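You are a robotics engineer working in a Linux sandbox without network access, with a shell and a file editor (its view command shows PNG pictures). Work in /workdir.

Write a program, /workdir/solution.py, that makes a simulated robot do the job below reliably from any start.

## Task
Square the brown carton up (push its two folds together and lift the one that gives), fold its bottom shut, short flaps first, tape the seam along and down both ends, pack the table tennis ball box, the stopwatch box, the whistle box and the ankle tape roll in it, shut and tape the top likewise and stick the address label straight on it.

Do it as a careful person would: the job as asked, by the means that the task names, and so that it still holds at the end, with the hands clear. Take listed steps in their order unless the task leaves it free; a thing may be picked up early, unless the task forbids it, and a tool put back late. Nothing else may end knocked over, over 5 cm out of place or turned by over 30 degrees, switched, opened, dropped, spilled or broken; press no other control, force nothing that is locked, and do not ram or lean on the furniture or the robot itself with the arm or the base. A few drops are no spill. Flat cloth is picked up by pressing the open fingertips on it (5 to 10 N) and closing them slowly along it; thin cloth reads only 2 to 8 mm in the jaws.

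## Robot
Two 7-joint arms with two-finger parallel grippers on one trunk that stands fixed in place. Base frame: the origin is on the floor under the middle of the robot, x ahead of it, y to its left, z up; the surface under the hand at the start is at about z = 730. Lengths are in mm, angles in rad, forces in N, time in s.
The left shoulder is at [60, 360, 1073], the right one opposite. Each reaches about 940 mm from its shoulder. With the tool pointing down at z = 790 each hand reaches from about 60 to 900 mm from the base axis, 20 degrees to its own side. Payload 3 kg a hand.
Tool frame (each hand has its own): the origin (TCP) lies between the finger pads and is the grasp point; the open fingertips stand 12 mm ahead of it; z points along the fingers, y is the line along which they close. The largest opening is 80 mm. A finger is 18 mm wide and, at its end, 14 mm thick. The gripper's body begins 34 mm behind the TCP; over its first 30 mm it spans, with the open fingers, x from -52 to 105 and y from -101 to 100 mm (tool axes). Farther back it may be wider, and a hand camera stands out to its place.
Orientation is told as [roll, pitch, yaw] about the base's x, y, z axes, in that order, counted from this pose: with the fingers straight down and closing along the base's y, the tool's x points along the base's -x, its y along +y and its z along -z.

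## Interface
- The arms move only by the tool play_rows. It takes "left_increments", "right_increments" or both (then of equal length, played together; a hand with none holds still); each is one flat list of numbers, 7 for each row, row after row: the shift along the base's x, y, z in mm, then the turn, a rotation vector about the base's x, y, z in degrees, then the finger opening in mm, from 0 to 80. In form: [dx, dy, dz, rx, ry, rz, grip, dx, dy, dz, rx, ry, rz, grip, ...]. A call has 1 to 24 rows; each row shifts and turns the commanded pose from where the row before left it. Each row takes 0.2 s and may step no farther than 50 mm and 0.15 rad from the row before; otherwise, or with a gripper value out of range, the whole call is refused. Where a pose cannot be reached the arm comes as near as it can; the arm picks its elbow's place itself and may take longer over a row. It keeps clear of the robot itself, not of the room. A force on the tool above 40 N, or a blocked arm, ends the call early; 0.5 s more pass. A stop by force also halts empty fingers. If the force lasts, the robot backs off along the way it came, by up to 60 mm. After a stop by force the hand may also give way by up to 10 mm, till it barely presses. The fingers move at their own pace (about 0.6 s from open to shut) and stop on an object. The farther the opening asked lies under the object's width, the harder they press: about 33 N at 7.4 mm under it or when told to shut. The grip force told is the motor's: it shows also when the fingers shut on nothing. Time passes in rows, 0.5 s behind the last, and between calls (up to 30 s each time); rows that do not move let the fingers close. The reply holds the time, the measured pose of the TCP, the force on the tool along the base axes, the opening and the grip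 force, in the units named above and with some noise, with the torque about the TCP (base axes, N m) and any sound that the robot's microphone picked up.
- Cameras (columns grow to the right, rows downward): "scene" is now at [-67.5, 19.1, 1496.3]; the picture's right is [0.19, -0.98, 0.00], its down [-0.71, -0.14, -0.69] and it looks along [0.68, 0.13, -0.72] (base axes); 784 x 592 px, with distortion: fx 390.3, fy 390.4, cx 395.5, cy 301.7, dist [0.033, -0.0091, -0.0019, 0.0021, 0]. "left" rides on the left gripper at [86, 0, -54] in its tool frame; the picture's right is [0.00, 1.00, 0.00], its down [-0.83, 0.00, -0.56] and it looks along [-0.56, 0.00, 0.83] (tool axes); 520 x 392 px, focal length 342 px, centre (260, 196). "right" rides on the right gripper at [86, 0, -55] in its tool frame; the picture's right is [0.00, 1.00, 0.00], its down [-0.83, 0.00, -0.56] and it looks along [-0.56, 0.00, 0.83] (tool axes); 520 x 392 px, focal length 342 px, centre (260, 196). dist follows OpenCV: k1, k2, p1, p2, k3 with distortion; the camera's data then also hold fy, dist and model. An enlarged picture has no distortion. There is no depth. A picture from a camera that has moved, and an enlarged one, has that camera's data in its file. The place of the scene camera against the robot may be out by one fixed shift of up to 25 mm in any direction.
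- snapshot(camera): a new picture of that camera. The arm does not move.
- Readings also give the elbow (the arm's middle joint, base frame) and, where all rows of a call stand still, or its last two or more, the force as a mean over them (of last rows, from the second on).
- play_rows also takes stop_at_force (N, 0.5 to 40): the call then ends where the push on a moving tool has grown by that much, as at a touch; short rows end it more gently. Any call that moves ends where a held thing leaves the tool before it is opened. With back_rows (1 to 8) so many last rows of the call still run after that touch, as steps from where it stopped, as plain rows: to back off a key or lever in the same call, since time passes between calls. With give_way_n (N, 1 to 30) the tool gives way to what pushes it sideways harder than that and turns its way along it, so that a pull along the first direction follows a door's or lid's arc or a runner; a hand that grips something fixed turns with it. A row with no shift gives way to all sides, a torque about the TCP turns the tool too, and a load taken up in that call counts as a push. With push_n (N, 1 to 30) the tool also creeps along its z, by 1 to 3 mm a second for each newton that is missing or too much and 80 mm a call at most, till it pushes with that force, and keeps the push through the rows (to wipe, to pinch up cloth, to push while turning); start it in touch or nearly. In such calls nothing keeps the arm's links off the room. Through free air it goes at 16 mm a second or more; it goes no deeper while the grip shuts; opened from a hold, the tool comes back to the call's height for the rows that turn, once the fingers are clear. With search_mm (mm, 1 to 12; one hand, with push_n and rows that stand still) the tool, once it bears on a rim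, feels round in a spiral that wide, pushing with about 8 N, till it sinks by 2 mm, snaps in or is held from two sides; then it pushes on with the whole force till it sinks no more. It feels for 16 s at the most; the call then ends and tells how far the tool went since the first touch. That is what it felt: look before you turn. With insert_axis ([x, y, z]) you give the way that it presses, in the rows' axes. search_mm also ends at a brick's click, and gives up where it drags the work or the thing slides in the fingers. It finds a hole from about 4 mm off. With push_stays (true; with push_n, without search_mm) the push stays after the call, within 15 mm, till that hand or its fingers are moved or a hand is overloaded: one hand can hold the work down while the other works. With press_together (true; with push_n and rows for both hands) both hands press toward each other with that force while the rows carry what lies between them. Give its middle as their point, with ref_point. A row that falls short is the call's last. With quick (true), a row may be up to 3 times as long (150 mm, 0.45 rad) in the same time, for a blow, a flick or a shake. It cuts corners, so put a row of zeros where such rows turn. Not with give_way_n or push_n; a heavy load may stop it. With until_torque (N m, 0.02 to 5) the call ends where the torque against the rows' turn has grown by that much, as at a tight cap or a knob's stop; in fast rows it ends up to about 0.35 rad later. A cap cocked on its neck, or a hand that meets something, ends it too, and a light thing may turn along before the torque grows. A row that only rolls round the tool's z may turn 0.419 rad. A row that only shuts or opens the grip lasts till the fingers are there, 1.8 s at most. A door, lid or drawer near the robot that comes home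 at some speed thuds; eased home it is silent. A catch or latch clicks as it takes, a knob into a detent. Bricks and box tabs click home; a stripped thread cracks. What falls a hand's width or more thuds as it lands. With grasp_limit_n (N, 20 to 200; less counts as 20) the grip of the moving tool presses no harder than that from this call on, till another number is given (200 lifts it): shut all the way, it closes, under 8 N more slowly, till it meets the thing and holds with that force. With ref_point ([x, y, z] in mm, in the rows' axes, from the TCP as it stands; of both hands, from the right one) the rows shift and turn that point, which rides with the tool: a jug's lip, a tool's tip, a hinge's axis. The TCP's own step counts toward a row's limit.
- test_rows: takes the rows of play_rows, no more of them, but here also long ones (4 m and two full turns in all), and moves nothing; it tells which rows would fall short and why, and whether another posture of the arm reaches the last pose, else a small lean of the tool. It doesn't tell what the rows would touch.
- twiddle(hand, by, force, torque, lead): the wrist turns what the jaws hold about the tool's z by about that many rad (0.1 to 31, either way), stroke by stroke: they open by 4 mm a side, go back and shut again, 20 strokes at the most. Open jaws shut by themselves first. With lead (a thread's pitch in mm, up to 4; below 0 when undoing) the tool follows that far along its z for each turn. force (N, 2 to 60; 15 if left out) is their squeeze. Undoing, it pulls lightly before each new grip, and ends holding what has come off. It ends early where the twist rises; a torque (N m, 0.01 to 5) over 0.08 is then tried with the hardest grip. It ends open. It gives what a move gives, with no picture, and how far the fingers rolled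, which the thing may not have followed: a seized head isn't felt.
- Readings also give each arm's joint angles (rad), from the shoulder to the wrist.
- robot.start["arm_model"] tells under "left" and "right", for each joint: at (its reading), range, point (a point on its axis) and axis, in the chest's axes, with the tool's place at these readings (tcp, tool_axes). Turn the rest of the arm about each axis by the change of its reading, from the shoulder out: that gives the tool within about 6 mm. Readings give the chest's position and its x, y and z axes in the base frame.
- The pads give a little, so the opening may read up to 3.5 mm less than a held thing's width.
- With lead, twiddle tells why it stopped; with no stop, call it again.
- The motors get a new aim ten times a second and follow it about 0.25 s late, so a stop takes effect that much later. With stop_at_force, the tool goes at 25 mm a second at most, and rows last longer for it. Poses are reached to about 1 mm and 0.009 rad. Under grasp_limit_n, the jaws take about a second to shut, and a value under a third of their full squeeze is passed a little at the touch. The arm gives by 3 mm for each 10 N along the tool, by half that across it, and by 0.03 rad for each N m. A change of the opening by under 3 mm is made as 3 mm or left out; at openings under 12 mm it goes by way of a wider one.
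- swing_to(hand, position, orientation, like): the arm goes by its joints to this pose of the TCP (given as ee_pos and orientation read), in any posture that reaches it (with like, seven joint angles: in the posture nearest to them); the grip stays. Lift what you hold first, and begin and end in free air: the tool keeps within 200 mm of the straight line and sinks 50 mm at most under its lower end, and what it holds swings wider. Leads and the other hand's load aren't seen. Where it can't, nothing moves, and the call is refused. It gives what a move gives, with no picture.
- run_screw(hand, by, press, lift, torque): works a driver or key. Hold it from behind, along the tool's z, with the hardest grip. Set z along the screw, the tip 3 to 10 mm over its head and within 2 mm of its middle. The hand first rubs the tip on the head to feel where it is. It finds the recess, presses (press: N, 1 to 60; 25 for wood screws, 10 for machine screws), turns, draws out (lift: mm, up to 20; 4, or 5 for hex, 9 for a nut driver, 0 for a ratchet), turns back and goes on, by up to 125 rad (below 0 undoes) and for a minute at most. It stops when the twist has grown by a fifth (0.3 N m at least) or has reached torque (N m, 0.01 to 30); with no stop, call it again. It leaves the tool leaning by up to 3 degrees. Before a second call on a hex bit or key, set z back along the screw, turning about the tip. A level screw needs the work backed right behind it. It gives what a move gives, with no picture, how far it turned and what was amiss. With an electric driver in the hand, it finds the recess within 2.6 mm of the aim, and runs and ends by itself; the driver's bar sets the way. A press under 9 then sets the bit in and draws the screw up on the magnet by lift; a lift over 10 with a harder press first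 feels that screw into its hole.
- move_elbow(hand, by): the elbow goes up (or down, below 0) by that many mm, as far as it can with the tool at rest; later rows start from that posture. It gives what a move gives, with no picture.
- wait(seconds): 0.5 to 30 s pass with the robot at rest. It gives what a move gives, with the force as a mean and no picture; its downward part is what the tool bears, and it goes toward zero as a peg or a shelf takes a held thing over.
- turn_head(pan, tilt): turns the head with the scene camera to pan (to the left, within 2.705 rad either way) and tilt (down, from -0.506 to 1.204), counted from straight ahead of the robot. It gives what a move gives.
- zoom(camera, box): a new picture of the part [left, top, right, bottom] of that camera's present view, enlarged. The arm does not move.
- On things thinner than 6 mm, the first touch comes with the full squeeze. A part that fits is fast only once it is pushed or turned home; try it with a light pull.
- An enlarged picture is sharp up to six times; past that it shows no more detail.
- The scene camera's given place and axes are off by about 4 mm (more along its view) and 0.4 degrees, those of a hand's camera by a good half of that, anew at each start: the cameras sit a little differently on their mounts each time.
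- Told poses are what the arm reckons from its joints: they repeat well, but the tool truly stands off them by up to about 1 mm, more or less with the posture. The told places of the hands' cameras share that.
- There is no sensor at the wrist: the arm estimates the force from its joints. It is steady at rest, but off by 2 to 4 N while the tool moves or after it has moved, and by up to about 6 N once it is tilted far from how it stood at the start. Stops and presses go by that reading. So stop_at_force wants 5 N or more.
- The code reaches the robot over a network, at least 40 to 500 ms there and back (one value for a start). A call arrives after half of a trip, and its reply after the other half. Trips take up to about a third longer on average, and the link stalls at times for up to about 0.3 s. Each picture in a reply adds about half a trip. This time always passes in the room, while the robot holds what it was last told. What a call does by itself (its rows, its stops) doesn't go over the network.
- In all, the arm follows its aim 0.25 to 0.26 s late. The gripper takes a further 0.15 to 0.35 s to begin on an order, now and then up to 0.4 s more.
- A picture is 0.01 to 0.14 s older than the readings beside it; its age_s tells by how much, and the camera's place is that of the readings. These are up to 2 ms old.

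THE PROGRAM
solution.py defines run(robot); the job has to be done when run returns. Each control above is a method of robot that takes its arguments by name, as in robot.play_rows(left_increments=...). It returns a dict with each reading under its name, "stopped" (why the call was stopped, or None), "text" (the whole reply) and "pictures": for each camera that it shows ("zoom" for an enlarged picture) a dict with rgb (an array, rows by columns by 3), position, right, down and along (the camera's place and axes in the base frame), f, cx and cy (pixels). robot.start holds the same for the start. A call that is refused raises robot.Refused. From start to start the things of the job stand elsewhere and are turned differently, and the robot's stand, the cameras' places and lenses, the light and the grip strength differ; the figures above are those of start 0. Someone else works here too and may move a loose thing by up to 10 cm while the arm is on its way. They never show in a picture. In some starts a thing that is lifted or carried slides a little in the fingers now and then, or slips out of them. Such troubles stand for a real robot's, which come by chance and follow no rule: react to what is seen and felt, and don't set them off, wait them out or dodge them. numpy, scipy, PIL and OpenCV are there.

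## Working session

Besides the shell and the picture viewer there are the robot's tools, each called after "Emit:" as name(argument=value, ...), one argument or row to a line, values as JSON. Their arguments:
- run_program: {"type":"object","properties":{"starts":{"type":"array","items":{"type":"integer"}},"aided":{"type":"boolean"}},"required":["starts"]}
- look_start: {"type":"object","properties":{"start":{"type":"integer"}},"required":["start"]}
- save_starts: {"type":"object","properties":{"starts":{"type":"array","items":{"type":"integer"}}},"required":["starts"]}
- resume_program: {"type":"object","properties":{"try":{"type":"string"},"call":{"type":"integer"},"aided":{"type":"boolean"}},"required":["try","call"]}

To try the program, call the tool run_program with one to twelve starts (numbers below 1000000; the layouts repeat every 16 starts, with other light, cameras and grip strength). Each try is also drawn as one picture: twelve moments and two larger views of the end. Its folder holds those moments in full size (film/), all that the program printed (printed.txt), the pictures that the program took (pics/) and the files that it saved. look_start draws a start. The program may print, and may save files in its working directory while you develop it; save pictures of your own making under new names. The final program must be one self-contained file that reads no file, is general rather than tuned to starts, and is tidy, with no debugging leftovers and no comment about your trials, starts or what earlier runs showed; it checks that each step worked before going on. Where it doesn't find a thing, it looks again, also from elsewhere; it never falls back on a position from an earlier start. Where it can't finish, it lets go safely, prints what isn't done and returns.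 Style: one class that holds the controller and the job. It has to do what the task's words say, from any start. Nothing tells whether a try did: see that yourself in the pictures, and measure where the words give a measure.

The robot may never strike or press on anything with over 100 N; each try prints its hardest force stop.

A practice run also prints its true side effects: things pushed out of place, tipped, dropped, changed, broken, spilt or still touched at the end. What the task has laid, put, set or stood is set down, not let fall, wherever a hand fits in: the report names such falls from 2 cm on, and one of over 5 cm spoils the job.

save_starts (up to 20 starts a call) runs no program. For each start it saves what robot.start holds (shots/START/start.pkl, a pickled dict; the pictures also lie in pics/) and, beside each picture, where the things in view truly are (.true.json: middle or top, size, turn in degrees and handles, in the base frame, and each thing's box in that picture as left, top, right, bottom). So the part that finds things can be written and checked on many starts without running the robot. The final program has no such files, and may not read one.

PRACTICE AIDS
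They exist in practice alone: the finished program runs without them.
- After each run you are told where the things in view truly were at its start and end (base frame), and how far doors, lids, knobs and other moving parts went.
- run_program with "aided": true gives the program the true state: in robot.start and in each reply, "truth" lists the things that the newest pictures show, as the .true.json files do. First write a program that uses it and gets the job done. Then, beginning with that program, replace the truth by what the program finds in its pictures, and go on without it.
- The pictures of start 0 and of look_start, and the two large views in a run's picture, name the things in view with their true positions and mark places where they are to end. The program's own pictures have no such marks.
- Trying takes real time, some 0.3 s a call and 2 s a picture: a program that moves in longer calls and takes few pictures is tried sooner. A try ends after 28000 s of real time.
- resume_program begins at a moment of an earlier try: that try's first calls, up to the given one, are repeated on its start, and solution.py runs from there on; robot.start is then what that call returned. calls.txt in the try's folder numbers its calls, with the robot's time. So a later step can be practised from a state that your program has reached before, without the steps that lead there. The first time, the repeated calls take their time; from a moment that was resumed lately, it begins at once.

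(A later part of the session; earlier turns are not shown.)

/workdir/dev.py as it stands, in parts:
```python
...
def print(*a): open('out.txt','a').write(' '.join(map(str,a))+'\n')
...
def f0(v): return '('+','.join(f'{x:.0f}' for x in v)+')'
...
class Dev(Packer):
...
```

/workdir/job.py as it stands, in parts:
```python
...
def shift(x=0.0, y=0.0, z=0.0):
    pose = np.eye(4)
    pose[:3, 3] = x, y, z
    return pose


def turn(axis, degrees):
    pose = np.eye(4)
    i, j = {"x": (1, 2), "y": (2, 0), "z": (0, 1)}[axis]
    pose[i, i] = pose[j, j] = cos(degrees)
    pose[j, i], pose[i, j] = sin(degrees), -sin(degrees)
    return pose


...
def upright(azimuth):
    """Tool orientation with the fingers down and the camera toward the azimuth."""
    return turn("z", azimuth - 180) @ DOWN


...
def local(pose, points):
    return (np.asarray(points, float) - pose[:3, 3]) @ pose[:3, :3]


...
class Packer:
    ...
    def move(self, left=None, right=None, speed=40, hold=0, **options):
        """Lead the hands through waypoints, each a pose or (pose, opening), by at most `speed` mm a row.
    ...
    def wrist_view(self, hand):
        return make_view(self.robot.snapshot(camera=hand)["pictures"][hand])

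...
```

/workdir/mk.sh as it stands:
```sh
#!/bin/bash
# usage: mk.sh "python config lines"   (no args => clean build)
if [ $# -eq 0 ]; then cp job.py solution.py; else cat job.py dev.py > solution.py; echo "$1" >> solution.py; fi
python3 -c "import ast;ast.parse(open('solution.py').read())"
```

```bash
cd /workdir && sed -n 880,1265p job.py
```

```text
                      + [edge(end, angle, 67, -1.5, 13) for angle in range(95, 126, 5)], speed=10)
            self.flaps[index] = 62
            self.move(right=[edge(end, angle, 67, -1.5, 13) for angle in (120, 110, 100)]
                      + [edge(end, 90, 85, -20), edge(end, 90, 100, -130)], speed=20)
            self.move(right=shift(0, -90, 20) @ self.aim["right"])
            self.find_carton([index], 6)
            if self.flaps[index] < 50:
                raise Trouble("a short flap did not stay folded")

    def fold_long_flaps(self):
        """Fold the left long flap in while the right hand holds the short ones down, then the right long flap."""
        def holder(x, y, z):
            return self.carton @ shift(x, y, z) @ turn("x", 20) @ upright(90) @ shift(9, 0, -12)

        def left_edge(angle, press):
            spot = shift(-92, 81.5 - 80 * sin(angle), 4 + 80 * cos(angle) - press)
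            return self.carton @ spot @ turn("x", -22) @ turn("y", -22) @ upright(90) @ shift(0, -40, -12), 80

        def right_edge(angle, press):
            return self.carton @ shift(0, 80 * sin(angle) - 81.5, 16 + 80 * cos(angle) - press) @ upright(-90), 0

        def stroke(edge, first, last):
            return [edge(angle, 3 - angle / 20) for angle in range(first, last + 1, 5)]

        def release(edge):
            return [edge(angle, -3) for angle in range(80, 30, -10)] + [edge(30, -70)]

        self.find_carton((2, 3))
        if self.flaps[2] < 32:
            first = max(self.flaps[2], 0)
            self.move(right=[(holder(0, -15, 140), 80), holder(0, -15, 70)], hold=1)
            self.move(right=holder(0, -15, 0), speed=10)
            self.move(left=[left_edge(first, -60), left_edge(first, -6)])
            self.move(left=stroke(left_edge, first, 50), speed=10)
            self.move(right=[holder(10, -25, 130), (holder(40, -130, 160), 0)], speed=20)
            self.move(left=stroke(left_edge, 55, 90), speed=10)
            self.flaps[2] = 44
            self.move(left=release(left_edge), speed=20)
            self.home()
            self.find_carton([2])
        if self.flaps[3] < 32:
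            first = max(self.flaps[3], 0)
            self.move(right=[right_edge(first, -50), right_edge(first, -6)])
            self.move(right=stroke(right_edge, first, 90), speed=10)
            self.flaps[3] = 44
            self.move(right=release(right_edge), speed=20)
            self.home()
            self.find_carton([3])
        if min(self.flaps[2:]) < 32:
            raise Trouble("a long flap did not stay folded")

    # Taping

    def take_gun(self):
        for _ in range(3):
            gun = self.find_gun()
            grasp = gun_grasp(gun)
            self.set_grip("right", 46)
            self.swing("right", shift(z=60) @ grasp)
            view = self.wrist_view("right")
            handle = top_view(view, colour_mask(view, "red"), gun @ shift(z=14), range(0, 56, 4), (-2, 0, 2))
            if handle.mean() > 0.5 and not self.move(right=grasp, speed=5, stop_at_force=12):
                self.set_grip("right", 0, grasp_limit_n=200)
                if 18 < self.width("right") < 26:
                    self.gun_place = self.taken_from["right"] = grasp if self.gun_place is None else self.gun_place
                else:
                    self.set_grip("right", 46)
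            self.move(right=shift(z=70) @ grasp, speed=10)
            self.swing("right", HOME["right"])
            if "right" in self.taken_from:
                return
        raise Trouble("the tape gun could not be taken")

    def hold_long_flaps(self):
        """Press both long flaps down at the near end, one finger on each, following their arcs."""
        def fingers(angle, press):
            spot = shift(-62, 0, 4 + 66 * cos(angle) + 3.5 * sin(angle) - press)
            opening = 2 * (80 - 66 * sin(angle) + 3.5 * cos(angle)) / cos(27)
            return self.carton @ spot @ turn("z", -27) @ turn("y", -25) @ DOWN @ shift(-9, 0, -12), min(opening, 80)

        self.move(left=[fingers(40, -60), fingers(40, -14)], hold=1)
        self.move(left=[fingers(angle, (angle - 40) / 10) for angle in np.linspace(40, 90, 17)] + [fingers(90, 10)],
                  speed=10)

    def roller_at(self, x, z, slope):
        """The pose of the right hand with the gun's roller here and its handle rising by the slope."""
        return gun_grasp(self.carton @ shift(x, 0, z) @ turn("y", slope) @ turn("x", 90) @ shift(-234, 34))

    def roll(self, path, speed=8):
        self.move(right=[self.roller_at(*spot) for spot in path], speed=speed)

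    def start_tape(self):
        """Press the roller on the far wall till the tape is heard to take hold; returns the x that was needed."""
        for x in range(121, 104, -2):
            self.roll([(x, -42, 84)], 4)
            if self.heard("rip"):
                return x
        raise Trouble("the tape does not take hold")

    def tape_seam(self):
        """Roll one strip up the far wall, along the seam and down the near wall, and cut it on the gun's blade."""
        def steady(x, y, z):
            return self.carton @ shift(x, y, z) @ turn("x", -30) @ upright(90) @ shift(-9, 0, -12), 70

        self.take_gun()
        self.find_carton()
        self.hold_long_flaps()
        waiting = self.roller_at(145, 40, 80)
        self.move(right=[shift(-50, -235, 0) @ waiting, waiting])
        self.roll([(138, -42, 84), (130, -42, 84)], 15)
        x = self.start_tape()
        self.roll([(x - 2, -42, 84), (x - 4, -20, 81), (x - 7, 6, 76), (104, 15.5, 78), (50, 15.5, 80)])
        self.move(left=[self.aim["left"] @ shift(z=-40), steady(-70, 120, 80), steady(0, 60, 35), steady(0, 58, 16)])
        self.move(left=steady(0, 58, -4), speed=3)
        self.roll([(-85, 15.5, 80)])
        self.flaps = [90, 90, 90, 90]
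        self.roll([*np.linspace((-85, 15.5, 80), (-105, 16.5, 52), 6), (-114, 15, 50), (-123, 10, 48), (-127, 2, 46),
                   (-125, -4, 41), (-120, -5, 34), (-119, -5, 27), (-118, -5, 20), (-114.5, -29, 20)], 14)
        self.roll(np.linspace((-116.5, -33, 26), (-118.5, -38, 51), 7), 10)
        self.roll([(-150, -38, 51), (-180, 50, 80)], 20)
        self.put_gun_back()
        self.move(left=[steady(0, 58, 30), steady(0, 150, 120)])
        self.home()
        self.check_tape()

    def check_tape(self):
        """See that the tape covers the seam and both ends; the far one shows only to a hand's camera."""
        view = self.find_carton()
        self.move(left=[self.carton @ shift(60, 60, 130) @ upright(80), self.carton @ shift(90, 0, 45) @ upright(0)])
        far_view = self.wrist_view("left")
        self.home()
        parts = [taped_part(view, self.carton @ shift(z=6), np.arange(-104, 105, 4.0))] + [
            taped_part(seen, self.carton @ shift(end * 113.5) @ turn("y", 90), np.arange(4, 27, 2.0))
            for seen, end in ((view, -1), (far_view, 1))]
        if min(parts) < 0.8:
            raise Trouble("the tape does not cover the seam and both ends")

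    # Turning over

    @staticmethod
    def wall_hold(carton, part, squeeze, rise=None):
        """The hands pressing on the long walls of the upturned carton, this part of the way through a half turn."""
        angle = 180 * part
        height = CREASE_UPTURNED - 47 + (CREASE_UPRIGHT + 2 - CREASE_UPTURNED) * part
        if rise is None:
            clear = TABLE + 12 + 160 * sin(angle) + max(131 * cos(angle), -54.5 * cos(angle))
            rise = max(clear - height, 10)
        middle = placed(*carton[:2, 3], height + rise, yaw_of(carton)) @ turn("y", angle)
        pitch = 24 * part - 12
        edge = 8 * np.clip(pitch / 3, -1, 1)
        return [(middle @ shift(0, side * (83.5 - squeeze), -30 - edge) @ turn("x", -side * (90 + pitch))
                 @ upright(side * 90) @ shift(-edge, 0, -11.5), 70) for side in SIDES]

    def turn_over(self):
        """Stand the carton on its taped bottom."""
        self.find_carton()
        hold = partial(self.wall_hold, self.carton)
        self.move_both([[self.carton @ shift(0, side * 230, 120) @ upright(side * 90) for side in SIDES]])
        self.carry([([hold(0, -30, 120), hold(0, -12, 70), hold(0, -12, 0)], 30),
                    ([hold(0, 5.5, 0), hold(0, 5.5, 12)], 6),
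                    ([hold(part, 5.5) for part in np.linspace(0, 1, 24)], 25),
                    ([hold(1, 5.5, 0)], 6)])
        self.carton = shift(z=CREASE_UPRIGHT - CREASE_UPTURNED) @ self.carton
        self.flaps = [0, 0, 0, 0]
        self.move_both([hold(1, -12, 0)], speed=8)
        self.move_both([hold(1, -20, 40), hold(1, -60, 230)])
        self.home()

    # Packing

    def plan_grasp(self, good, pose, anywhere=False, leans=(0, -5, 5, -10, 10, 15, 20)):
        """The grasp from above that keeps the hand clearest of the good's neighbours, as (room, pose, opening).

        Unless it may be anywhere along the good, it is one with which the good fits into the carton.
        """
        azimuths, half = [(yaw_of(pose) - 40) % 180 + 40], good.size[0] / 2
        offsets = [offset for offset in range(-55, 56, 5)
                   if abs(offset) <= half - 12 and (anywhere or abs(offset + 10) + half < 66)]
        if good.colour == "white":
            azimuths, offsets = range(70, 191, 15), [0]
        points = self.obstacle_points(without=good)
        points = points[points[:, 2] > BOARD]
        choices = []
        for azimuth, offset, lean, play in itertools.product(azimuths, offsets, leans, (26, 20, 14)):
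            top = placed(*pose[:3, 3], azimuth - 90) @ shift(0, offset, good.size[2] / 2 - 3)
            grasp = top @ turn("y", lean) @ turn("x", 15) @ upright(90), good.size[1] + play
            room = min(hand_clearance(points, *grasp), 7)
            cramp = max(WRIST_RADIUS - np.linalg.norm(apply(grasp[0], (0, 0, -210))[:2] - LEFT_SHOULDER), 0)
            worth = room + 0.1 * (play - abs(lean)) - 0.01 * abs(offset) - 0.015 * cramp ** 2
            choices.append((worth, (room, *grasp)))
        return max(choices, key=lambda choice: choice[0])[1]

    def grasp(self, good, pose, shape, anywhere=False):
        """Close the left hand on a good if it is still at the pose; returns whether the hand holds it."""
        _, grasp, opening = self.plan_grasp(good, pose, anywhere)
        self.move(left=[(shift(z=170) @ grasp, opening), shift(z=32) @ grasp])
        if self.still_there("left", shape, pose) and not self.move(left=grasp, speed=4, stop_at_force=7):
            self.set_grip("left", 0, grasp_limit_n=20)
            if abs(self.width("left") - good.size[1] + 1) < 4.5:
                self.taken_from["left"] = grasp
                return True
            self.set_grip("left", opening)
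        return False

    def draw_clear(self, good, pose, shape):
        """Take a good whose middle is hemmed in by a free end, and slide it to where there is room for the fingers."""
        points = self.obstacle_points(without=good)

        def worth(place):
            room = block_clearance(points[points[:, 2] > BOARD], place, good.size)
            return min(room, self.plan_grasp(good, place, leans=[0])[0]) - 0.02 * apart(place, pose)

        place = max((pose @ shift(x, y) for x in range(-56, 57, 14) for y in range(-12, 13, 4)), key=worth)
        if self.grasp(good, pose, shape, anywhere=True):
            self.move(left=shift(*(place - pose)[:2, 3]) @ self.taken_from.pop("left"), speed=8)
            self.set_grip("left", good.size[1] + 14)

    def take(self, good):
        for attempt in range(6):
            pose, shape = self.find_good(good)
            if self.plan_grasp(good, pose)[0] < 4.5 and attempt % 2 == 0:
                self.draw_clear(good, pose, shape)
            elif self.grasp(good, pose, shape):
                self.lifted.add(good)
                self.move(left=shift(z=45) @ self.aim["left"], speed=10)
                self.move(left=shift(z=990 - self.aim["left"][2, 3]) @ self.aim["left"])
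                return
            self.home("left")
        raise Trouble(f"the {good.name} could not be taken")

    def inside(self, z, lean=0, x=0, y=-8, tilt=15):
        """A pose of the left hand in the carton's opening, with its body along the seam."""
        spot = shift(x - 69 * sin(lean), y, z - CREASE_UPRIGHT)
        return self.carton @ spot @ turn("y", lean) @ turn("x", tilt) @ upright(90)

    def way_in(self):
        """The way that takes black box, camera and wrist past the edges of the long flaps, one after the other."""
        return [self.inside(z, y=y, tilt=tilt) for z, y, tilt in (
            (975, -6, 10), (880, -6, 10), (846, -12, 10), (838, -19, 10), (828, -19, 10), (820, -11, 10))]

    def pack(self, good):
        try:
            self.take(good)
        except Unseen:
            if good not in self.lifted:
                raise
        else:
            self.set_down(good)
        for _ in range(3):
            x = self.packed_at(good)
            if not good.shove or abs(x) - good.size[1] / 2 > 44:
                break
            self.home()
            self.find_carton()
            self.move(left=(self.way_in()[0], 0))
            self.enter()
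            self.shove(good)
            self.move(left=self.way_in()[::-1], speed=20)
        self.home()

    def enter(self):
        if self.move(left=self.way_in()[1:], speed=5, stop_at_force=14):
            raise Trouble("the hand does not get past the flaps")

    def set_down(self, good):
        self.find_carton()
        side = -np.sign(good.lean) if good.shove else 0
        self.move(left=self.way_in()[0])
        self.enter()
        lowering = [self.inside(808, y=-11, tilt=12), self.inside(good.height + 10, good.lean, 3 * side),
                    self.inside(good.height, good.lean, 3 * side)]
        self.move(left=lowering, speed=5, stop_at_force=14)
        height = self.aim["left"][2, 3]
        if height > good.height + 25:
            self.move(left=self.way_in()[::-1], speed=15)
            raise Trouble(f"the {good.name} did not get down into the carton")
        self.set_grip("left", good.size[1] + 20)
        del self.taken_from["left"], self.obstacles[good]
        self.move(left=[self.inside(height + 12, good.lean, -side), self.inside(height + 25, good.lean / 2)], speed=10)
        if good.shove:
            self.shove(good)
        self.move(left=self.way_in()[::-1], speed=20)

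    def shove(self, good):
        """Push a good toward the end of the carton by opening the fingers beside it."""
        first, last, low = good.shove
        self.move(left=(self.inside(good.height + 25, first), 0), speed=15, hold=3)
        if not self.move(left=self.inside(low, first), speed=5, stop_at_force=12):
            pose = self.inside(low, last, -3 * np.sign(good.lean))
            self.move(left=[(pose, opening) for opening in (0, *range(20, 81, 10))], speed=7, hold=1)

    def packed_at(self, good):
        """Look down into the carton and tell how far along the seam the good lies."""
        self.move(left=(self.way_in()[0], 80))
        view = self.wrist_view("left")
        mask = colour_mask(view if good.colour == "white" else without_glare(view), good.colour)
        xs = np.arange(-110, 111, 2.0)
        rows, _ = np.nonzero(top_view(view, mask, self.carton @ shift(z=-55), xs, np.arange(-80, 81, 2.0)))
        if len(rows) < 100:
            raise Unseen(f"the {good.name} is not to be seen in the carton")
        return np.percentile(xs[rows], (5, 95)).mean()

    # Labelling

    @staticmethod
    def label_pinch(tip, pitch, opening, finger):
        """The left hand with the tip of its upper (1) or lower (-1) finger here, swung aside to spare the wrist."""
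        return (tip @ turn("y", pitch - 90) @ upright(90) @ turn("y", 25) @ shift(0, -finger * opening / 2, -12),
                opening)

    def take_label(self):
        """Pinch the label's free end, which stands out from the feeder, and peel it off."""
        end = self.find_label() @ shift(-57)

        def tips(*spots):
            return [self.label_pinch(end @ shift(x, 0, z), 40, opening, 1) for x, z, opening in spots]

        self.move(left=[self.label_pinch(placed(*apply(end, (-40, 0, 110)), 30), 50, 24, 1)]
                  + tips((-15, 40, 24), (-5, 6, 24)))
        self.move(left=tips((14, 6, 24), (14, 3, 24)), speed=5)
        self.move(left=tips((14, 3, 20), (14, 3, 16), (14, 3, 12), (15, 5, 8), (16, 9, 4), (17, 12, 0)), hold=2,
                  grasp_limit_n=20)
        self.move(left=tips((18, 18, 0), (21, 35, 0), (28, 55, 0), (40, 80, 0), (45, 120, 0)), speed=6)
        self.move(left=self.label_pinch(placed(*apply(end, (20, -20, 170)), 20), 45, 0, 1))

    def stick_label(self):
        """Lay the label along the left long flap, far end first, and press it on."""
        self.find_carton()
        self.take_label()
        spot = self.carton @ shift(0, 38, 6)

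        def tip(x, z, opening=0):
            return self.label_pinch(spot @ shift(x - 61, 0, z), 52, opening, -1)

        self.move(left=[tip(55, 130), tip(55, 90)], speed=25)
        self.move(left=[tip(42, 70), tip(30, 50), tip(22, 30), tip(19, 21)], speed=6)
        self.move(left=[tip(19, 21, opening) for opening in (4, 8, 12, 16)], hold=2)
        self.move(left=[tip(5, 19, 16), tip(-15, 19, 16), tip(-40, 30, 16)], speed=5)
        self.move(left=[tip(-40, 100, 16), (spot @ shift(z=70) @ upright(90), 0)])
        for x in (38, 0, -38):
            self.move(left=[spot @ shift(x, 0, z) @ upright(90) for z in (30, 20)], speed=15)
            self.move(left=spot @ shift(x, 0, 7) @ upright(90), speed=3, hold=1)
            self.move(left=spot @ shift(x, 0, 30) @ upright(90))
        self.home()
        self.find_carton()
        spot = self.carton @ shift(0, 38, 6)
        view = self.look(spot[:3, 3], 150)
        fit = fit_pose(view, edge_maps(view), partial(box_lines, LABEL_SIZE), spot, 25, 15)
        if fit.score < 0.5 or abs(yaw_of(fit.pose) - yaw_of(spot)) > 5:
            raise Trouble("the label is not to be seen straight on the carton")

    # The job

    def work(self):
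        steps = [("look the table over", self.survey), ("square the carton up", self.square_up)]
        for end in ("bottom", "top"):
            steps += [(f"set the carton straight for its {end}", self.bring_to_site),
                      (f"fold the short {end} flaps", self.fold_short_flaps),
                      (f"fold the long {end} flaps", self.fold_long_flaps), (f"tape the {end}", self.tape_seam)]
            if end == "bottom":
                steps += [("turn the carton over", self.turn_over)]
                steps += [(f"pack the {good.name}", partial(self.pack, good)) for good in GOODS]
        steps += [("stick the label on", self.stick_label)]
        for number, (name, step) in enumerate(steps):
            if not any(self.attempt(name, step) for _ in range(4)):
                print("Not done:", ", ".join(name for name, _ in steps[number:]))
                return
        print("The carton is packed, taped and labelled.")

    def attempt(self, name, step):
        try:
            step()
            return True
        except (Trouble, self.robot.Refused) as trouble:
            print(f"Could not {name}: {trouble}")
        for _ in range(2):
            try:
                self.let_go()
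                break
            except (Trouble, self.robot.Refused) as trouble:
                print(f"Could not take the hands away: {trouble}")
        return False


def run(robot):
    Packer(robot).work()
```

```bash
cd /workdir; cat s.sh; cat l.sh; cat x.sh; cat ed.py
```

```text
#!/bin/bash
# summary of a run number: s.sh 043 [grep-regex] [width] [from-regex]
for d in runs/$1_*; do echo "## $d"; sed -n "/${4:-.}/,\$p" $d/out.txt | grep -E "${2:-^(  !|  ~|  X|Could|Not|The c|Trace|END|  taped 0|  P label|  P still F|.*WIDE)}" | grep -v -E "heard: (rip,? ?)+$|wrist leant on something, up to [0-9] N|gun moved \(-?[0-6],-?[0-6],[01]\)" | sed -E 's/ ey -?[0-9]+ q \([^)]*\)//; s/^ +//' | uniq | cut -c1-${3:-150}; done
#!/bin/bash
# l.sh [from-regex] [to-regex] [dir]: compact log
d=${3:-$(ls -d runs/* | tail -1)}; sed -n "/${1:-==}/,/${2:-END}/p" $d/out.txt | grep -v ' home:' | sed -E 's/ ey -?[0-9]+ q \([^)]*\)//; s/^ +//; s/ [a-z_<>]+:([0-9]+) / :\1 /' | cut -c1-150
#!/bin/bash
d=$(ls -d runs/* | tail -1); sed -E 's/ ey -?[0-9]+ q \([^)]*\)//; s/^ +//; s/ [a-z_<>]+:([0-9]+) / /' $d/out.txt | grep -v -E "${1:-^$}" | cut -c1-150
import sys
def rep(*pairs):
    s=open('/workdir/job.py').read()
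    for a,b in zip(pairs[::2],pairs[1::2]):
        assert s.count(a)==1,(s.count(a),a)
        s=s.replace(a,b)
    open('/workdir/job.py','w').write(s)
def fn(name,text):
    """replace def name (method or function) by text"""
    import ast
    s=open('/workdir/job.py').read();L=s.split('\n');t=ast.parse(s)
    nodes=[n for n in t.body if isinstance(n,ast.FunctionDef)]+[m for n in t.body if isinstance(n,ast.ClassDef) for m in n.body if isinstance(m,ast.FunctionDef)]
    n,=[n for n in nodes if n.name==name];a=min([n.lineno]+[d.lineno for d in n.decorator_list])
    L[a-1:n.end_lineno]=text.strip('\n').split('\n');open('/workdir/job.py','w').write('\n'.join(L))
```

Emit:
resume_program(
  try="061_start25",
  call=390,
  aided=true,
)

```text
start 25: the program crashed; ended at 868 s after 0 calls; force stops 2, the hardest at 54 N; side effects: ankle tape roll was let fall 3 cm into its place; picture: runs/062_start25/film.png
truly, at the start (base frame, mm): brown carton middle [555.0, -15.0, 732.0], turned -71.0 degrees; table tennis ball box middle [618.0, 254.0, 761.0], turned -91.0 degrees; brown carton inside top [513.0, -30.0, 813.0], turned -71.0 degrees; stopwatch box middle [537.0, 211.0, 755.0], turned -91.0 degrees; whistle box middle [544.0, 321.0, 754.0], turned -91.0 degrees; ankle tape roll middle [469.0, 292.0, 759.0], turned -91.0 degrees; address label middle [716.0, 197.0, 805.0], turned -89.0 degrees; brown carton back wall middle [608.0, -166.0, 741.0], turned to 178.0 degrees (shut 90.0, open 0.0); brown carton back bottom flap middle [522.0, -196.0, 741.0], turned to 0.0 degrees (shut 90.0, open 0.0); gear board middle [543.0, 256.0, 735.0], turned -91.0 degrees; brown carton left wall middle [545.0, 14.0, 738.0], turned to 2.0 degrees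 (shut 90.0, open 0.0); brown carton back top flap middle [694.0, -135.0, 741.0], turned to 0.0 degrees (shut 90.0, open 0.0); brown carton front bottom flap middle [469.0, -45.0, 732.0], turned to 0.0 degrees (shut 90.0, open 0.0); brown carton left bottom flap middle [463.0, -15.0, 738.0], turned to 0.0 degrees (shut 90.0, open 0.0); brown carton front top flap middle [641.0, 16.0, 732.0], turned to 0.0 degrees (shut 90.0, open 0.0); brown carton left top flap middle [628.0, 43.0, 738.0], turned to 0.0 degrees (shut 90.0, open 0.0)
truly, at the end (base frame, mm): brown carton middle [630.0, 98.0, 782.0], turned -7.0 degrees; table tennis ball box middle [530.0, 23.0, 758.0], turned -98.0 degrees; stopwatch box middle [590.0, 210.0, 755.0], turned -92.0 degrees; whistle box middle [537.0, 330.0, 754.0], turned -89.0 degrees; ankle tape roll middle [611.0, 9.0, 754.0], turned -77.0 degrees; address label middle [716.0, 197.0, 805.0], turned -89.0 degrees; brown carton front top flap middle [630.0, 97.0, 874.0], turned to 1.3 degrees (shut 90.0, open 0.0); gear board middle [537.0, 265.0, 735.0], turned -89.0 degrees; brown carton back top flap middle [608.0, -65.0, 874.0], turned to -1.4 degrees (shut 90.0, open 0.0); red tape gun middle [626.0, -407.0, 769.0], turned -4.0 degrees; brown carton left top flap middle [544.0, 26.0, 846.0], turned to 65.8 degrees (shut 90.0, open 0.0); tape gun board middle [628.0, -411.0, 735.0], turned -94.0 degrees; brown carton left wall middle [508.0, 31.0, 782.0], turned to 90.6 degrees (shut 90.0, open 0.0); brown carton back wall middle [608.0, -64.0, 782.0], turned to 89.4 degrees (shut 90.0, open 0.0); blue plug middle [713.0, 404.0, 737.0], turned 90.0 degrees; blue plug middle [713.0, 436.0, 737.0], turned 90.0 degrees
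truly, parts that move: brown carton back wall turns from 90 (shut) to 0 (open) degrees: 178 at the start, 45 to 178 on the way, 89.4 at the end; brown carton back bottom flap turns from 90 (shut) to 0 (open) degrees: 0 at the start, -4.3 to 90.3 on the way, 90 at the end; brown carton left wall turns from 90 (shut) to 0 (open) degrees: 2 at the start, 2 to 135 on the way, 90.6 at the end; brown carton back top flap turns from 90 (shut) to 0 (open) degrees: 0 at the start, -8.4 to 4.1 on the way, -1.4 at the end; brown carton front bottom flap turns from 90 (shut) to 0 (open) degrees: 0 at the start, -1.1 to 90.3 on the way, 90 at the end; brown carton left bottom flap turns from 90 (shut) to 0 (open) degrees: 0 at the start, 0 to 122.4 on the way, 89.7 at the end; brown carton front top flap turns from 90 (shut) to 0 (open) degrees: 0 at the start, -2.5 to 2.6 on the way, 1.3 at the end; brown carton left top flap turns from 90 (shut) to 0 (open) degrees: 0 at the start, -1.5 to 126.6 on the way, 65.8 at the end
Traceback (most recent call last):
  File "solution.py", line 1406, in run
    _,d.skip,d.robot.n,st=best[1];vars(d).update(st);d.cur=d.skip;d.fails=0
                          ~~~~^^^
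IndexError: tuple index out of range
```

```bash
cd /workdir && cat > exp_label.txt <<'EOF'
FAILS=1;ONLY=('look','square','bottom','label')
_mv=Dev.move
def mv(s,left=None,right=None,**k):
    if sys._getframe(1).f_code.co_name in('stick_label',) and isinstance(left,list) and k.get('speed',9)<10:
        for w in left: _mv(s,left=w,**k);s.wrist_view('right');t=s.robot.now.get('address label');print('  LAB',t and f0(local(s.carton,t['centre'])),t and t['tilt'])
    else: return _mv(s,left,right,**k)
_tl=Dev.take_label
def tl(d):
    _tl(d);d.move(right=d.carton@shift(0,-190,70)@turn('x',35)@upright(-90));Dev.move=mv
Dev.take_label=tl
EOF
./mk.sh "$(cat exp_label.txt)"; ./l.sh "== stick" END runs/061_start25 | head -40
```

```text
== stick the label on c390 t871.5 real1097
P carton c391 s0.48 (585,-48,21) err (0.8,-0.6,0.4) shear 0.0/0.2 [90, 90, 90, 90] 
T (584,-48,829,21) t 90 ankl(3,-10,762)y18t0 stop(83,-14,737)y1t0 tabl(-87,-4,737)y1t0 whis(-5,-14,734)y1t0
P address label (717,199,1) s0.82 err (1.4,2.1,0.5) z804.0 t0
L :1179 c396 (640,192,808) e (0.2,0.1,-0.9) F (0,1,1) w 23.0 
L :1181 c397 (658,193,806) e (-0.1,0.4,0.4) F (-0,-0,1) w 23.0 
~ c398 address label moved (9,1,16) t 0
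L :1182 c398 (672,193,829) e (3.2,0.6,4.7) F (4,1,9) w 0.4 
L :1184 c399 (697,194,932) e (-0.0,0.0,-0.2) F (1,-0,-0) w 0.4 
L :1185 c400 (675,171,982) e (-0.4,0.4,-0.5) F (3,0,1) w 0.4 
L :1196 c401 (561,-22,933) e (-0.3,0.0,-0.7) F (1,-1,1) w 0.4 
L :1197 c402 (527,-34,864) e (-0.6,0.6,-0.1) F (3,2,3) w 0.4 
L :1198 c403 (533,-32,869) e (-0.5,0.6,-0.9) F (1,-2,1) w 15.5 
L :1199 c404 (478,-54,878) e (-0.8,0.0,-1.0) F (1,0,1) w 15.5 
! c405 stopped in row 7 (left hand): the held thing left the tool; cp is now the measured one
L :1200 c405 (555,-19,912) e (0.0,0.0,0.0) F (1,0,-0) w 0.4 
P label 0.82 (213.2,181.7,-19.9)
T (581,-48,829,21) t 90 addr(-38,40,834)y1t125 ankl(3,-10,761)y18t0 stop(84,-13,737)y1t0 tabl(-86,-5,737)y2t0 whis(-5,-14,733)y1t0
X :1291 < stick_label:1200 < stick_label:1330
T (581,-48,829,21) t 90 addr(-38,40,834)y2t125 ankl(3,-10,761)y18t0 stop(84,-13,737)y1t0 tabl(-86,-5,737)y2t0 whis(-5,-14,733)y1t0
Could not stick the label on: stopped in row 7 (left hand): the held thing left the tool; the commanded pose is now the measured one
R :563 c407 (450,-330,1080) e (0.2,-0.1,0.2) F (-0,1,0) w 46.1 
L :563 c408 (555,-19,912) e (-0.1,-0.1,-0.1) F (1,0,-0) w 20.2 
== stick the label on c410 t915.3 real1166
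P carton c411 s0.48 (583,-48,21) err (1.5,-0.4,0.5) shear 0.0/0.2 [90, 90, 90, 90] 
T (581,-48,829,21) t 90 ankl(3,-10,761)y18t0 stop(84,-13,737)y1t0 tabl(-86,-5,737)y2t0 whis(-5,-14,733)y1t0
P address label None s0.46 err 
P label 0.46 (241.8,185.3,-19.6)
T (581,-48,829,21) t 90 ankl(3,-10,761)y18t0 stop(84,-13,737)y1t0 tabl(-86,-5,737)y2t0 whis(-5,-14,733)y1t0
X :628 < take_label:1174 < stick_label:1190 < stick_label:1330
T (581,-48,829,21) t 90 ankl(3,-10,761)y18t0 stop(84,-13,737)y1t0 tabl(-86,-5,737)y2t0 whis(-5,-14,733)y1t0
Could not stick the label on: the address label is not to be seen
R :563 c417 (450,-330,1080) e (0.3,-0.1,0.2) F (0,2,1) w 46.1 
L :563 c418 (450,330,1080) e (-0.3,0.1,0.1) F (1,-1,0) w 20.2 
STOP
END t923.0 real1180
```

Emit:
run_program(
  starts=[25,20],
  aided=true,
)

```text
start 25: the program ran to its end; ended at 376 s after 173 calls; force stops 2, the hardest at 143 N; side effects: none; picture: runs/063_start25/film.png
truly, at the start (base frame, mm): brown carton middle [555.0, -15.0, 732.0], turned -71.0 degrees; table tennis ball box middle [618.0, 254.0, 761.0], turned -91.0 degrees; brown carton inside top [513.0, -30.0, 813.0], turned -71.0 degrees; stopwatch box middle [537.0, 211.0, 755.0], turned -91.0 degrees; whistle box middle [544.0, 321.0, 754.0], turned -91.0 degrees; ankle tape roll middle [469.0, 292.0, 759.0], turned -91.0 degrees; address label middle [716.0, 197.0, 805.0], turned -89.0 degrees; brown carton back wall middle [608.0, -166.0, 741.0], turned to 178.0 degrees (shut 90.0, open 0.0); brown carton back bottom flap middle [522.0, -196.0, 741.0], turned to 0.0 degrees (shut 90.0, open 0.0); gear board middle [543.0, 256.0, 735.0], turned -91.0 degrees; brown carton left wall middle [545.0, 14.0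, 738.0], turned to 2.0 degrees (shut 90.0, open 0.0); brown carton back top flap middle [694.0, -135.0, 741.0], turned to 0.0 degrees (shut 90.0, open 0.0); brown carton front bottom flap middle [469.0, -45.0, 732.0], turned to 0.0 degrees (shut 90.0, open 0.0); brown carton left bottom flap middle [463.0, -15.0, 738.0], turned to 0.0 degrees (shut 90.0, open 0.0); brown carton front top flap middle [641.0, 16.0, 732.0], turned to 0.0 degrees (shut 90.0, open 0.0); brown carton left top flap middle [628.0, 43.0, 738.0], turned to 0.0 degrees (shut 90.0, open 0.0)
truly, at the end (base frame, mm): brown carton middle [553.0, 30.0, 861.0], turned -156.0 degrees; table tennis ball box middle [618.0, 255.0, 761.0], turned -91.0 degrees; brown carton inside top [586.0, -45.0, 906.0], turned -156.0 degrees; stopwatch box middle [537.0, 211.0, 755.0], turned -91.0 degrees; whistle box middle [544.0, 321.0, 754.0], turned -91.0 degrees; ankle tape roll middle [469.0, 292.0, 759.0], turned -91.0 degrees; address label middle [716.0, 197.0, 805.0], turned -89.0 degrees; brown carton right bottom flap middle [522.0, -73.0, 908.0], turned to 90.0 degrees (shut 90.0, open 0.0); brown carton right wall middle [485.0, -90.0, 861.0], turned to 90.5 degrees (shut 90.0, open 0.0); brown carton back bottom flap middle [604.0, -82.0, 912.0], turned to 90.2 degrees (shut 90.0, open 0.0); brown carton back wall middle [621.0, -119.0, 861.0], turned to 89.5 degrees (shut 90.0, open 0.0); gear board middle [543.0, 256.0, 735.0], turned -91.0 degrees; red tape gun middle [624.0, -405.0, 769.0], turned -4.0 degrees; brown carton front bottom flap middle [570.0, -7.0, 912.0], turned to 90.3 degrees (shut 90.0, open 0.0); brown carton right top flap middle [485.0, -90.0, 774.0], turned to -0.0 degrees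 (shut 90.0, open 0.0); tape gun board middle [628.0, -411.0, 735.0], turned -94.0 degrees
truly, parts that move: brown carton back wall turns from 90 (shut) to 0 (open) degrees: 178 at the start, 45 to 178 on the way, 89.5 at the end; brown carton back bottom flap turns from 90 (shut) to 0 (open) degrees: 0 at the start, -4.4 to 90.3 on the way, 90.2 at the end; brown carton left wall turns from 90 (shut) to 0 (open) degrees: 2 at the start, 2 to 135 on the way, 90.5 at the end; brown carton back top flap turns from 90 (shut) to 0 (open) degrees: 0 at the start, 0 to 3.8 on the way, 0.6 at the end; brown carton front bottom flap turns from 90 (shut) to 0 (open) degrees: 0 at the start, -0.9 to 90.3 on the way, 90.3 at the end; brown carton left bottom flap turns from 90 (shut) to 0 (open) degrees: 0 at the start, 0 to 121.6 on the way, 90 at the end; brown carton front top flap turns from 90 (shut) to 0 (open) degrees: 0 at the start, -0.2 to 1.7 on the way, 1.7 at the end; brown carton left top flap turns from 90 (shut) to 0 (open) degrees: 0 at the start, 0 to 0 on the way, 0 at the end

start 20: the program ran to its end; ended at 347 s after 209 calls; force stops 0; side effects: none; picture: runs/063_start20/film.png
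truly, at the start (base frame, mm): table tennis ball box middle [324.0, 408.0, 761.0], turned 85.0 degrees; brown carton inside top [365.0, 136.0, 813.0], turned -94.0 degrees; stopwatch box middle [408.0, 445.0, 755.0], turned 85.0 degrees; whistle box middle [393.0, 336.0, 754.0], turned 85.0 degrees; ankle tape roll middle [469.0, 359.0, 759.0], turned 85.0 degrees; address label middle [589.0, 260.0, 805.0], turned -70.0 degrees; gear board middle [399.0, 401.0, 735.0], turned 85.0 degrees; yellow plug middle [563.0, 514.0, 737.0], turned 90.0 degrees; blue plug middle [563.0, 486.0, 737.0], turned 90.0 degrees; yellow plug middle [563.0, 546.0, 737.0], turned 90.0 degrees; red plug middle [563.0, 574.0, 737.0], turned 90.0 degrees; blue plug middle [563.0, 454.0, 737.0], turned 90.0 degrees; red plug middle [563.0, 606.0, 737.0], turned 90.0 degrees; brown carton left top flap middle [499.0, 158.0, 738.0], turned to 0.0 degrees (shut 90.0, open 0.0); brown carton front top flap middle [501.0, 127.0, 732.0], turned to 0.0 degrees (shut 90.0, open 0.0); brown carton back top flap middle [491.0, -32.0, 741.0], turned to 0.0 degrees (shut 90.0, open 0.0)
truly, at the end (base frame, mm): brown carton middle [517.0, 46.0, 861.0], turned -152.0 degrees; table tennis ball box middle [324.0, 408.0, 761.0], turned 85.0 degrees; brown carton inside top [555.0, -27.0, 906.0], turned -152.0 degrees; stopwatch box middle [408.0, 445.0, 755.0], turned 85.0 degrees; whistle box middle [393.0, 336.0, 754.0], turned 85.0 degrees; ankle tape roll middle [469.0, 359.0, 759.0], turned 85.0 degrees; address label middle [536.0, 5.0, 914.0], turned -62.0 degrees; red tape gun middle [473.0, -337.0, 769.0], turned 5.0 degrees; brown carton right bottom flap middle [492.0, -60.0, 908.0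], turned to 90.0 degrees (shut 90.0, open 0.0); brown carton right wall middle [456.0, -79.0, 861.0], turned to 90.0 degrees (shut 90.0, open 0.0); brown carton back bottom flap middle [574.0, -63.0, 912.0], turned to 90.2 degrees (shut 90.0, open 0.0); tape gun board middle [478.0, -341.0, 735.0], turned -86.0 degrees; brown carton back wall middle [593.0, -99.0, 861.0], turned to 90.0 degrees (shut 90.0, open 0.0); gear board middle [399.0, 401.0, 735.0], turned 85.0 degrees; label feeder middle [613.0, 269.0, 767.0], turned -70.0 degrees; brown carton front bottom flap middle [536.0, 10.0, 912.0], turned to 90.2 degrees (shut 90.0, open 0.0)
truly, parts that move: brown carton left top flap turns from 90 (shut) to 0 (open) degrees: 0 at the start, 0 to 0 on the way, -0 at the end; brown carton front top flap turns from 90 (shut) to 0 (open) degrees: 0 at the start, -0.8 to 1.7 on the way, -0.6 at the end; brown carton back top flap turns from 90 (shut) to 0 (open) degrees: 0 at the start, 0 to 3.6 on the way, 2 at the end; brown carton left wall turns from 90 (shut) to 0 (open) degrees: 2 at the start, 2 to 135 on the way, 90 at the end; brown carton back wall turns from 90 (shut) to 0 (open) degrees: 178 at the start, 45 to 178 on the way, 90 at the end; brown carton left bottom flap turns from 90 (shut) to 0 (open) degrees: 0 at the start, 0 to 124.2 on the way, 90 at the end; brown carton front bottom flap turns from 90 (shut) to 0 (open) degrees: 0 at the start, -1.1 to 90.3 on the way, 90.2 at the end; brown carton back bottom flap turns from 90 (shut) to 0 (open) degrees: 0 at the start, -4.8 to 90.3 on the way, 90.2 at the end
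```

```bash
cd /workdir && ./s.sh 063; grep -n -B8 -A6 "stopped" runs/063_start25/out.txt | cut -c1-200 | head -70
```

```text
## runs/063_start20
! c134 heard: snap
~ c163 address label moved (6,3,9) t 0
P label 0.82 (-2.4,37.4,0.1)
The carton is packed, taped and labelled.
END t346.1 real483
## runs/063_start25
! c130 heard: snap
! c157 stopped in row 3 (left hand): passed its limit at 60 N (the readings are from after the stop); cp is now the measured one
P label 0.86 (217.0,168.7,-22.8)
X move:476 < move:1312 < take_label:1197 < tl:1422 < stick_label:1208 < stick_label:1351
Could not stick the label on: stopped in row 3 (left hand): the force on the tool passed its limit at 60 N (the readings are from after the stop); the
! c168 stopped in row 3 (left hand): passed its limit at 143 N (the readings are from after the stop); cp is now the measured one
P label 0.86 (217.0,168.7,-22.8)
X move:476 < move:1312 < take_label:1197 < tl:1422 < stick_label:1208 < stick_label:1351
Could not stick the label on: stopped in row 3 (left hand): the force on the tool passed its limit at 143 N (the readings are from after the stop); th
END t375.7 real463
141-    L home:536 c149 (670,-8,1050) e (0.0,0.1,-0.3) F (1,0,-2) w 69.8 ey 282 q (0.1,0.6,0.5,1.3,-0.3,1.3,-2.0) 
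142-  taped 1.0
143-  taped 1.0
144-  taped 1.0
145-== stick the label on c151 t340.4 real426
146-  P carton c152 s0.47 (587,-45,24) err (0.2,-0.6,0.1) shear 0.0/-0.5 [90, 90, 90, 90] 
147-  T (587,-44,908,24) t 90
148-  P address label (717,198,1) s0.86 err (0.7,0.6,0.3) z804.0 t0
149:  ! c157 stopped in row 3 (left hand): passed its limit at 60 N (the readings are from after the stop); cp is now the measured one
150-    L take_label:1197 c157 (635,190,822) e (0.0,0.0,0.0) F (1,-0,-1) w 25.6 ey 306 q (0.1,0.6,0.3,2.1,-1.8,0.9,0.6) 
151-  P label 0.86 (217.0,168.7,-22.8)
152-  T (586,-45,908,24) t 90
153-  X move:476 < move:1312 < take_label:1197 < tl:1422 < stick_label:1208 < stick_label:1351
154-  T (586,-45,908,24) t 90
155:Could not stick the label on: stopped in row 3 (left hand): the force on the tool passed its limit at 60 N (the readings are from after the stop); the commanded pose is now the measured one
156-    R let_go:584 c159 (451,-330,1081) e (0.6,0.3,0.6) F (-3,0,-1) w 46.1 ey -343 q (-0.1,-0.5,0.1,2.5,0.1,1.1,0.0) 
157-    L let_go:584 c160 (634,190,823) e (-0.3,-0.2,0.4) F (1,-0,1) w 25.6 ey 305 q (0.1,0.6,0.3,2.1,-1.8,0.9,0.6) 
158-    L home:536 c161 (635,190,1050) e (0.1,0.0,-0.1) F (1,0,-1) w 25.6 ey 325 q (0.1,0.1,0.4,2.2,-1.4,0.8,0.1) 
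159-== stick the label on c162 t358.3 real445
160-  P carton c163 s0.48 (587,-45,24) err (0.2,-0.6,0.1) shear 0.0/-0.5 [90, 90, 90, 90] 
161-  T (587,-44,908,24) t 90
162-  P address label (717,198,1) s0.86 err (0.7,0.6,0.3) z804.0 t0
163:  ! c168 stopped in row 3 (left hand): passed its limit at 143 N (the readings are from after the stop); cp is now the measured one
164-    L take_label:1197 c168 (636,191,823) e (0.0,0.0,0.0) F (1,0,2) w 25.6 ey 304 q (0.1,0.6,0.3,2.1,-1.8,0.9,0.6) 
165-  P label 0.86 (217.0,168.7,-22.8)
166-  T (586,-45,908,24) t 90
167-  X move:476 < move:1312 < take_label:1197 < tl:1422 < stick_label:1208 < stick_label:1351
168-  T (586,-45,908,24) t 90
169:Could not stick the label on: stopped in row 3 (left hand): the force on the tool passed its limit at 143 N (the readings are from after the stop); the commanded pose is now the measured one
170-    R let_go:584 c170 (450,-330,1080) e (0.3,0.2,0.4) F (-0,2,-1) w 46.1 ey -343 q (-0.1,-0.5,0.1,2.5,0.1,1.1,0.0) 
171-    L let_go:584 c171 (636,191,823) e (0.0,0.0,0.1) F (1,0,1) w 25.6 ey 304 q (0.1,0.6,0.3,2.1,-1.8,0.9,0.6) 
172-    L home:536 c172 (635,190,1050) e (-0.5,-0.4,-0.3) F (2,2,-1) w 25.6 ey 325 q (0.1,0.1,0.3,2.2,-1.3,0.8,0.1) 
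173-STOP
174-END t375.7 real463
```

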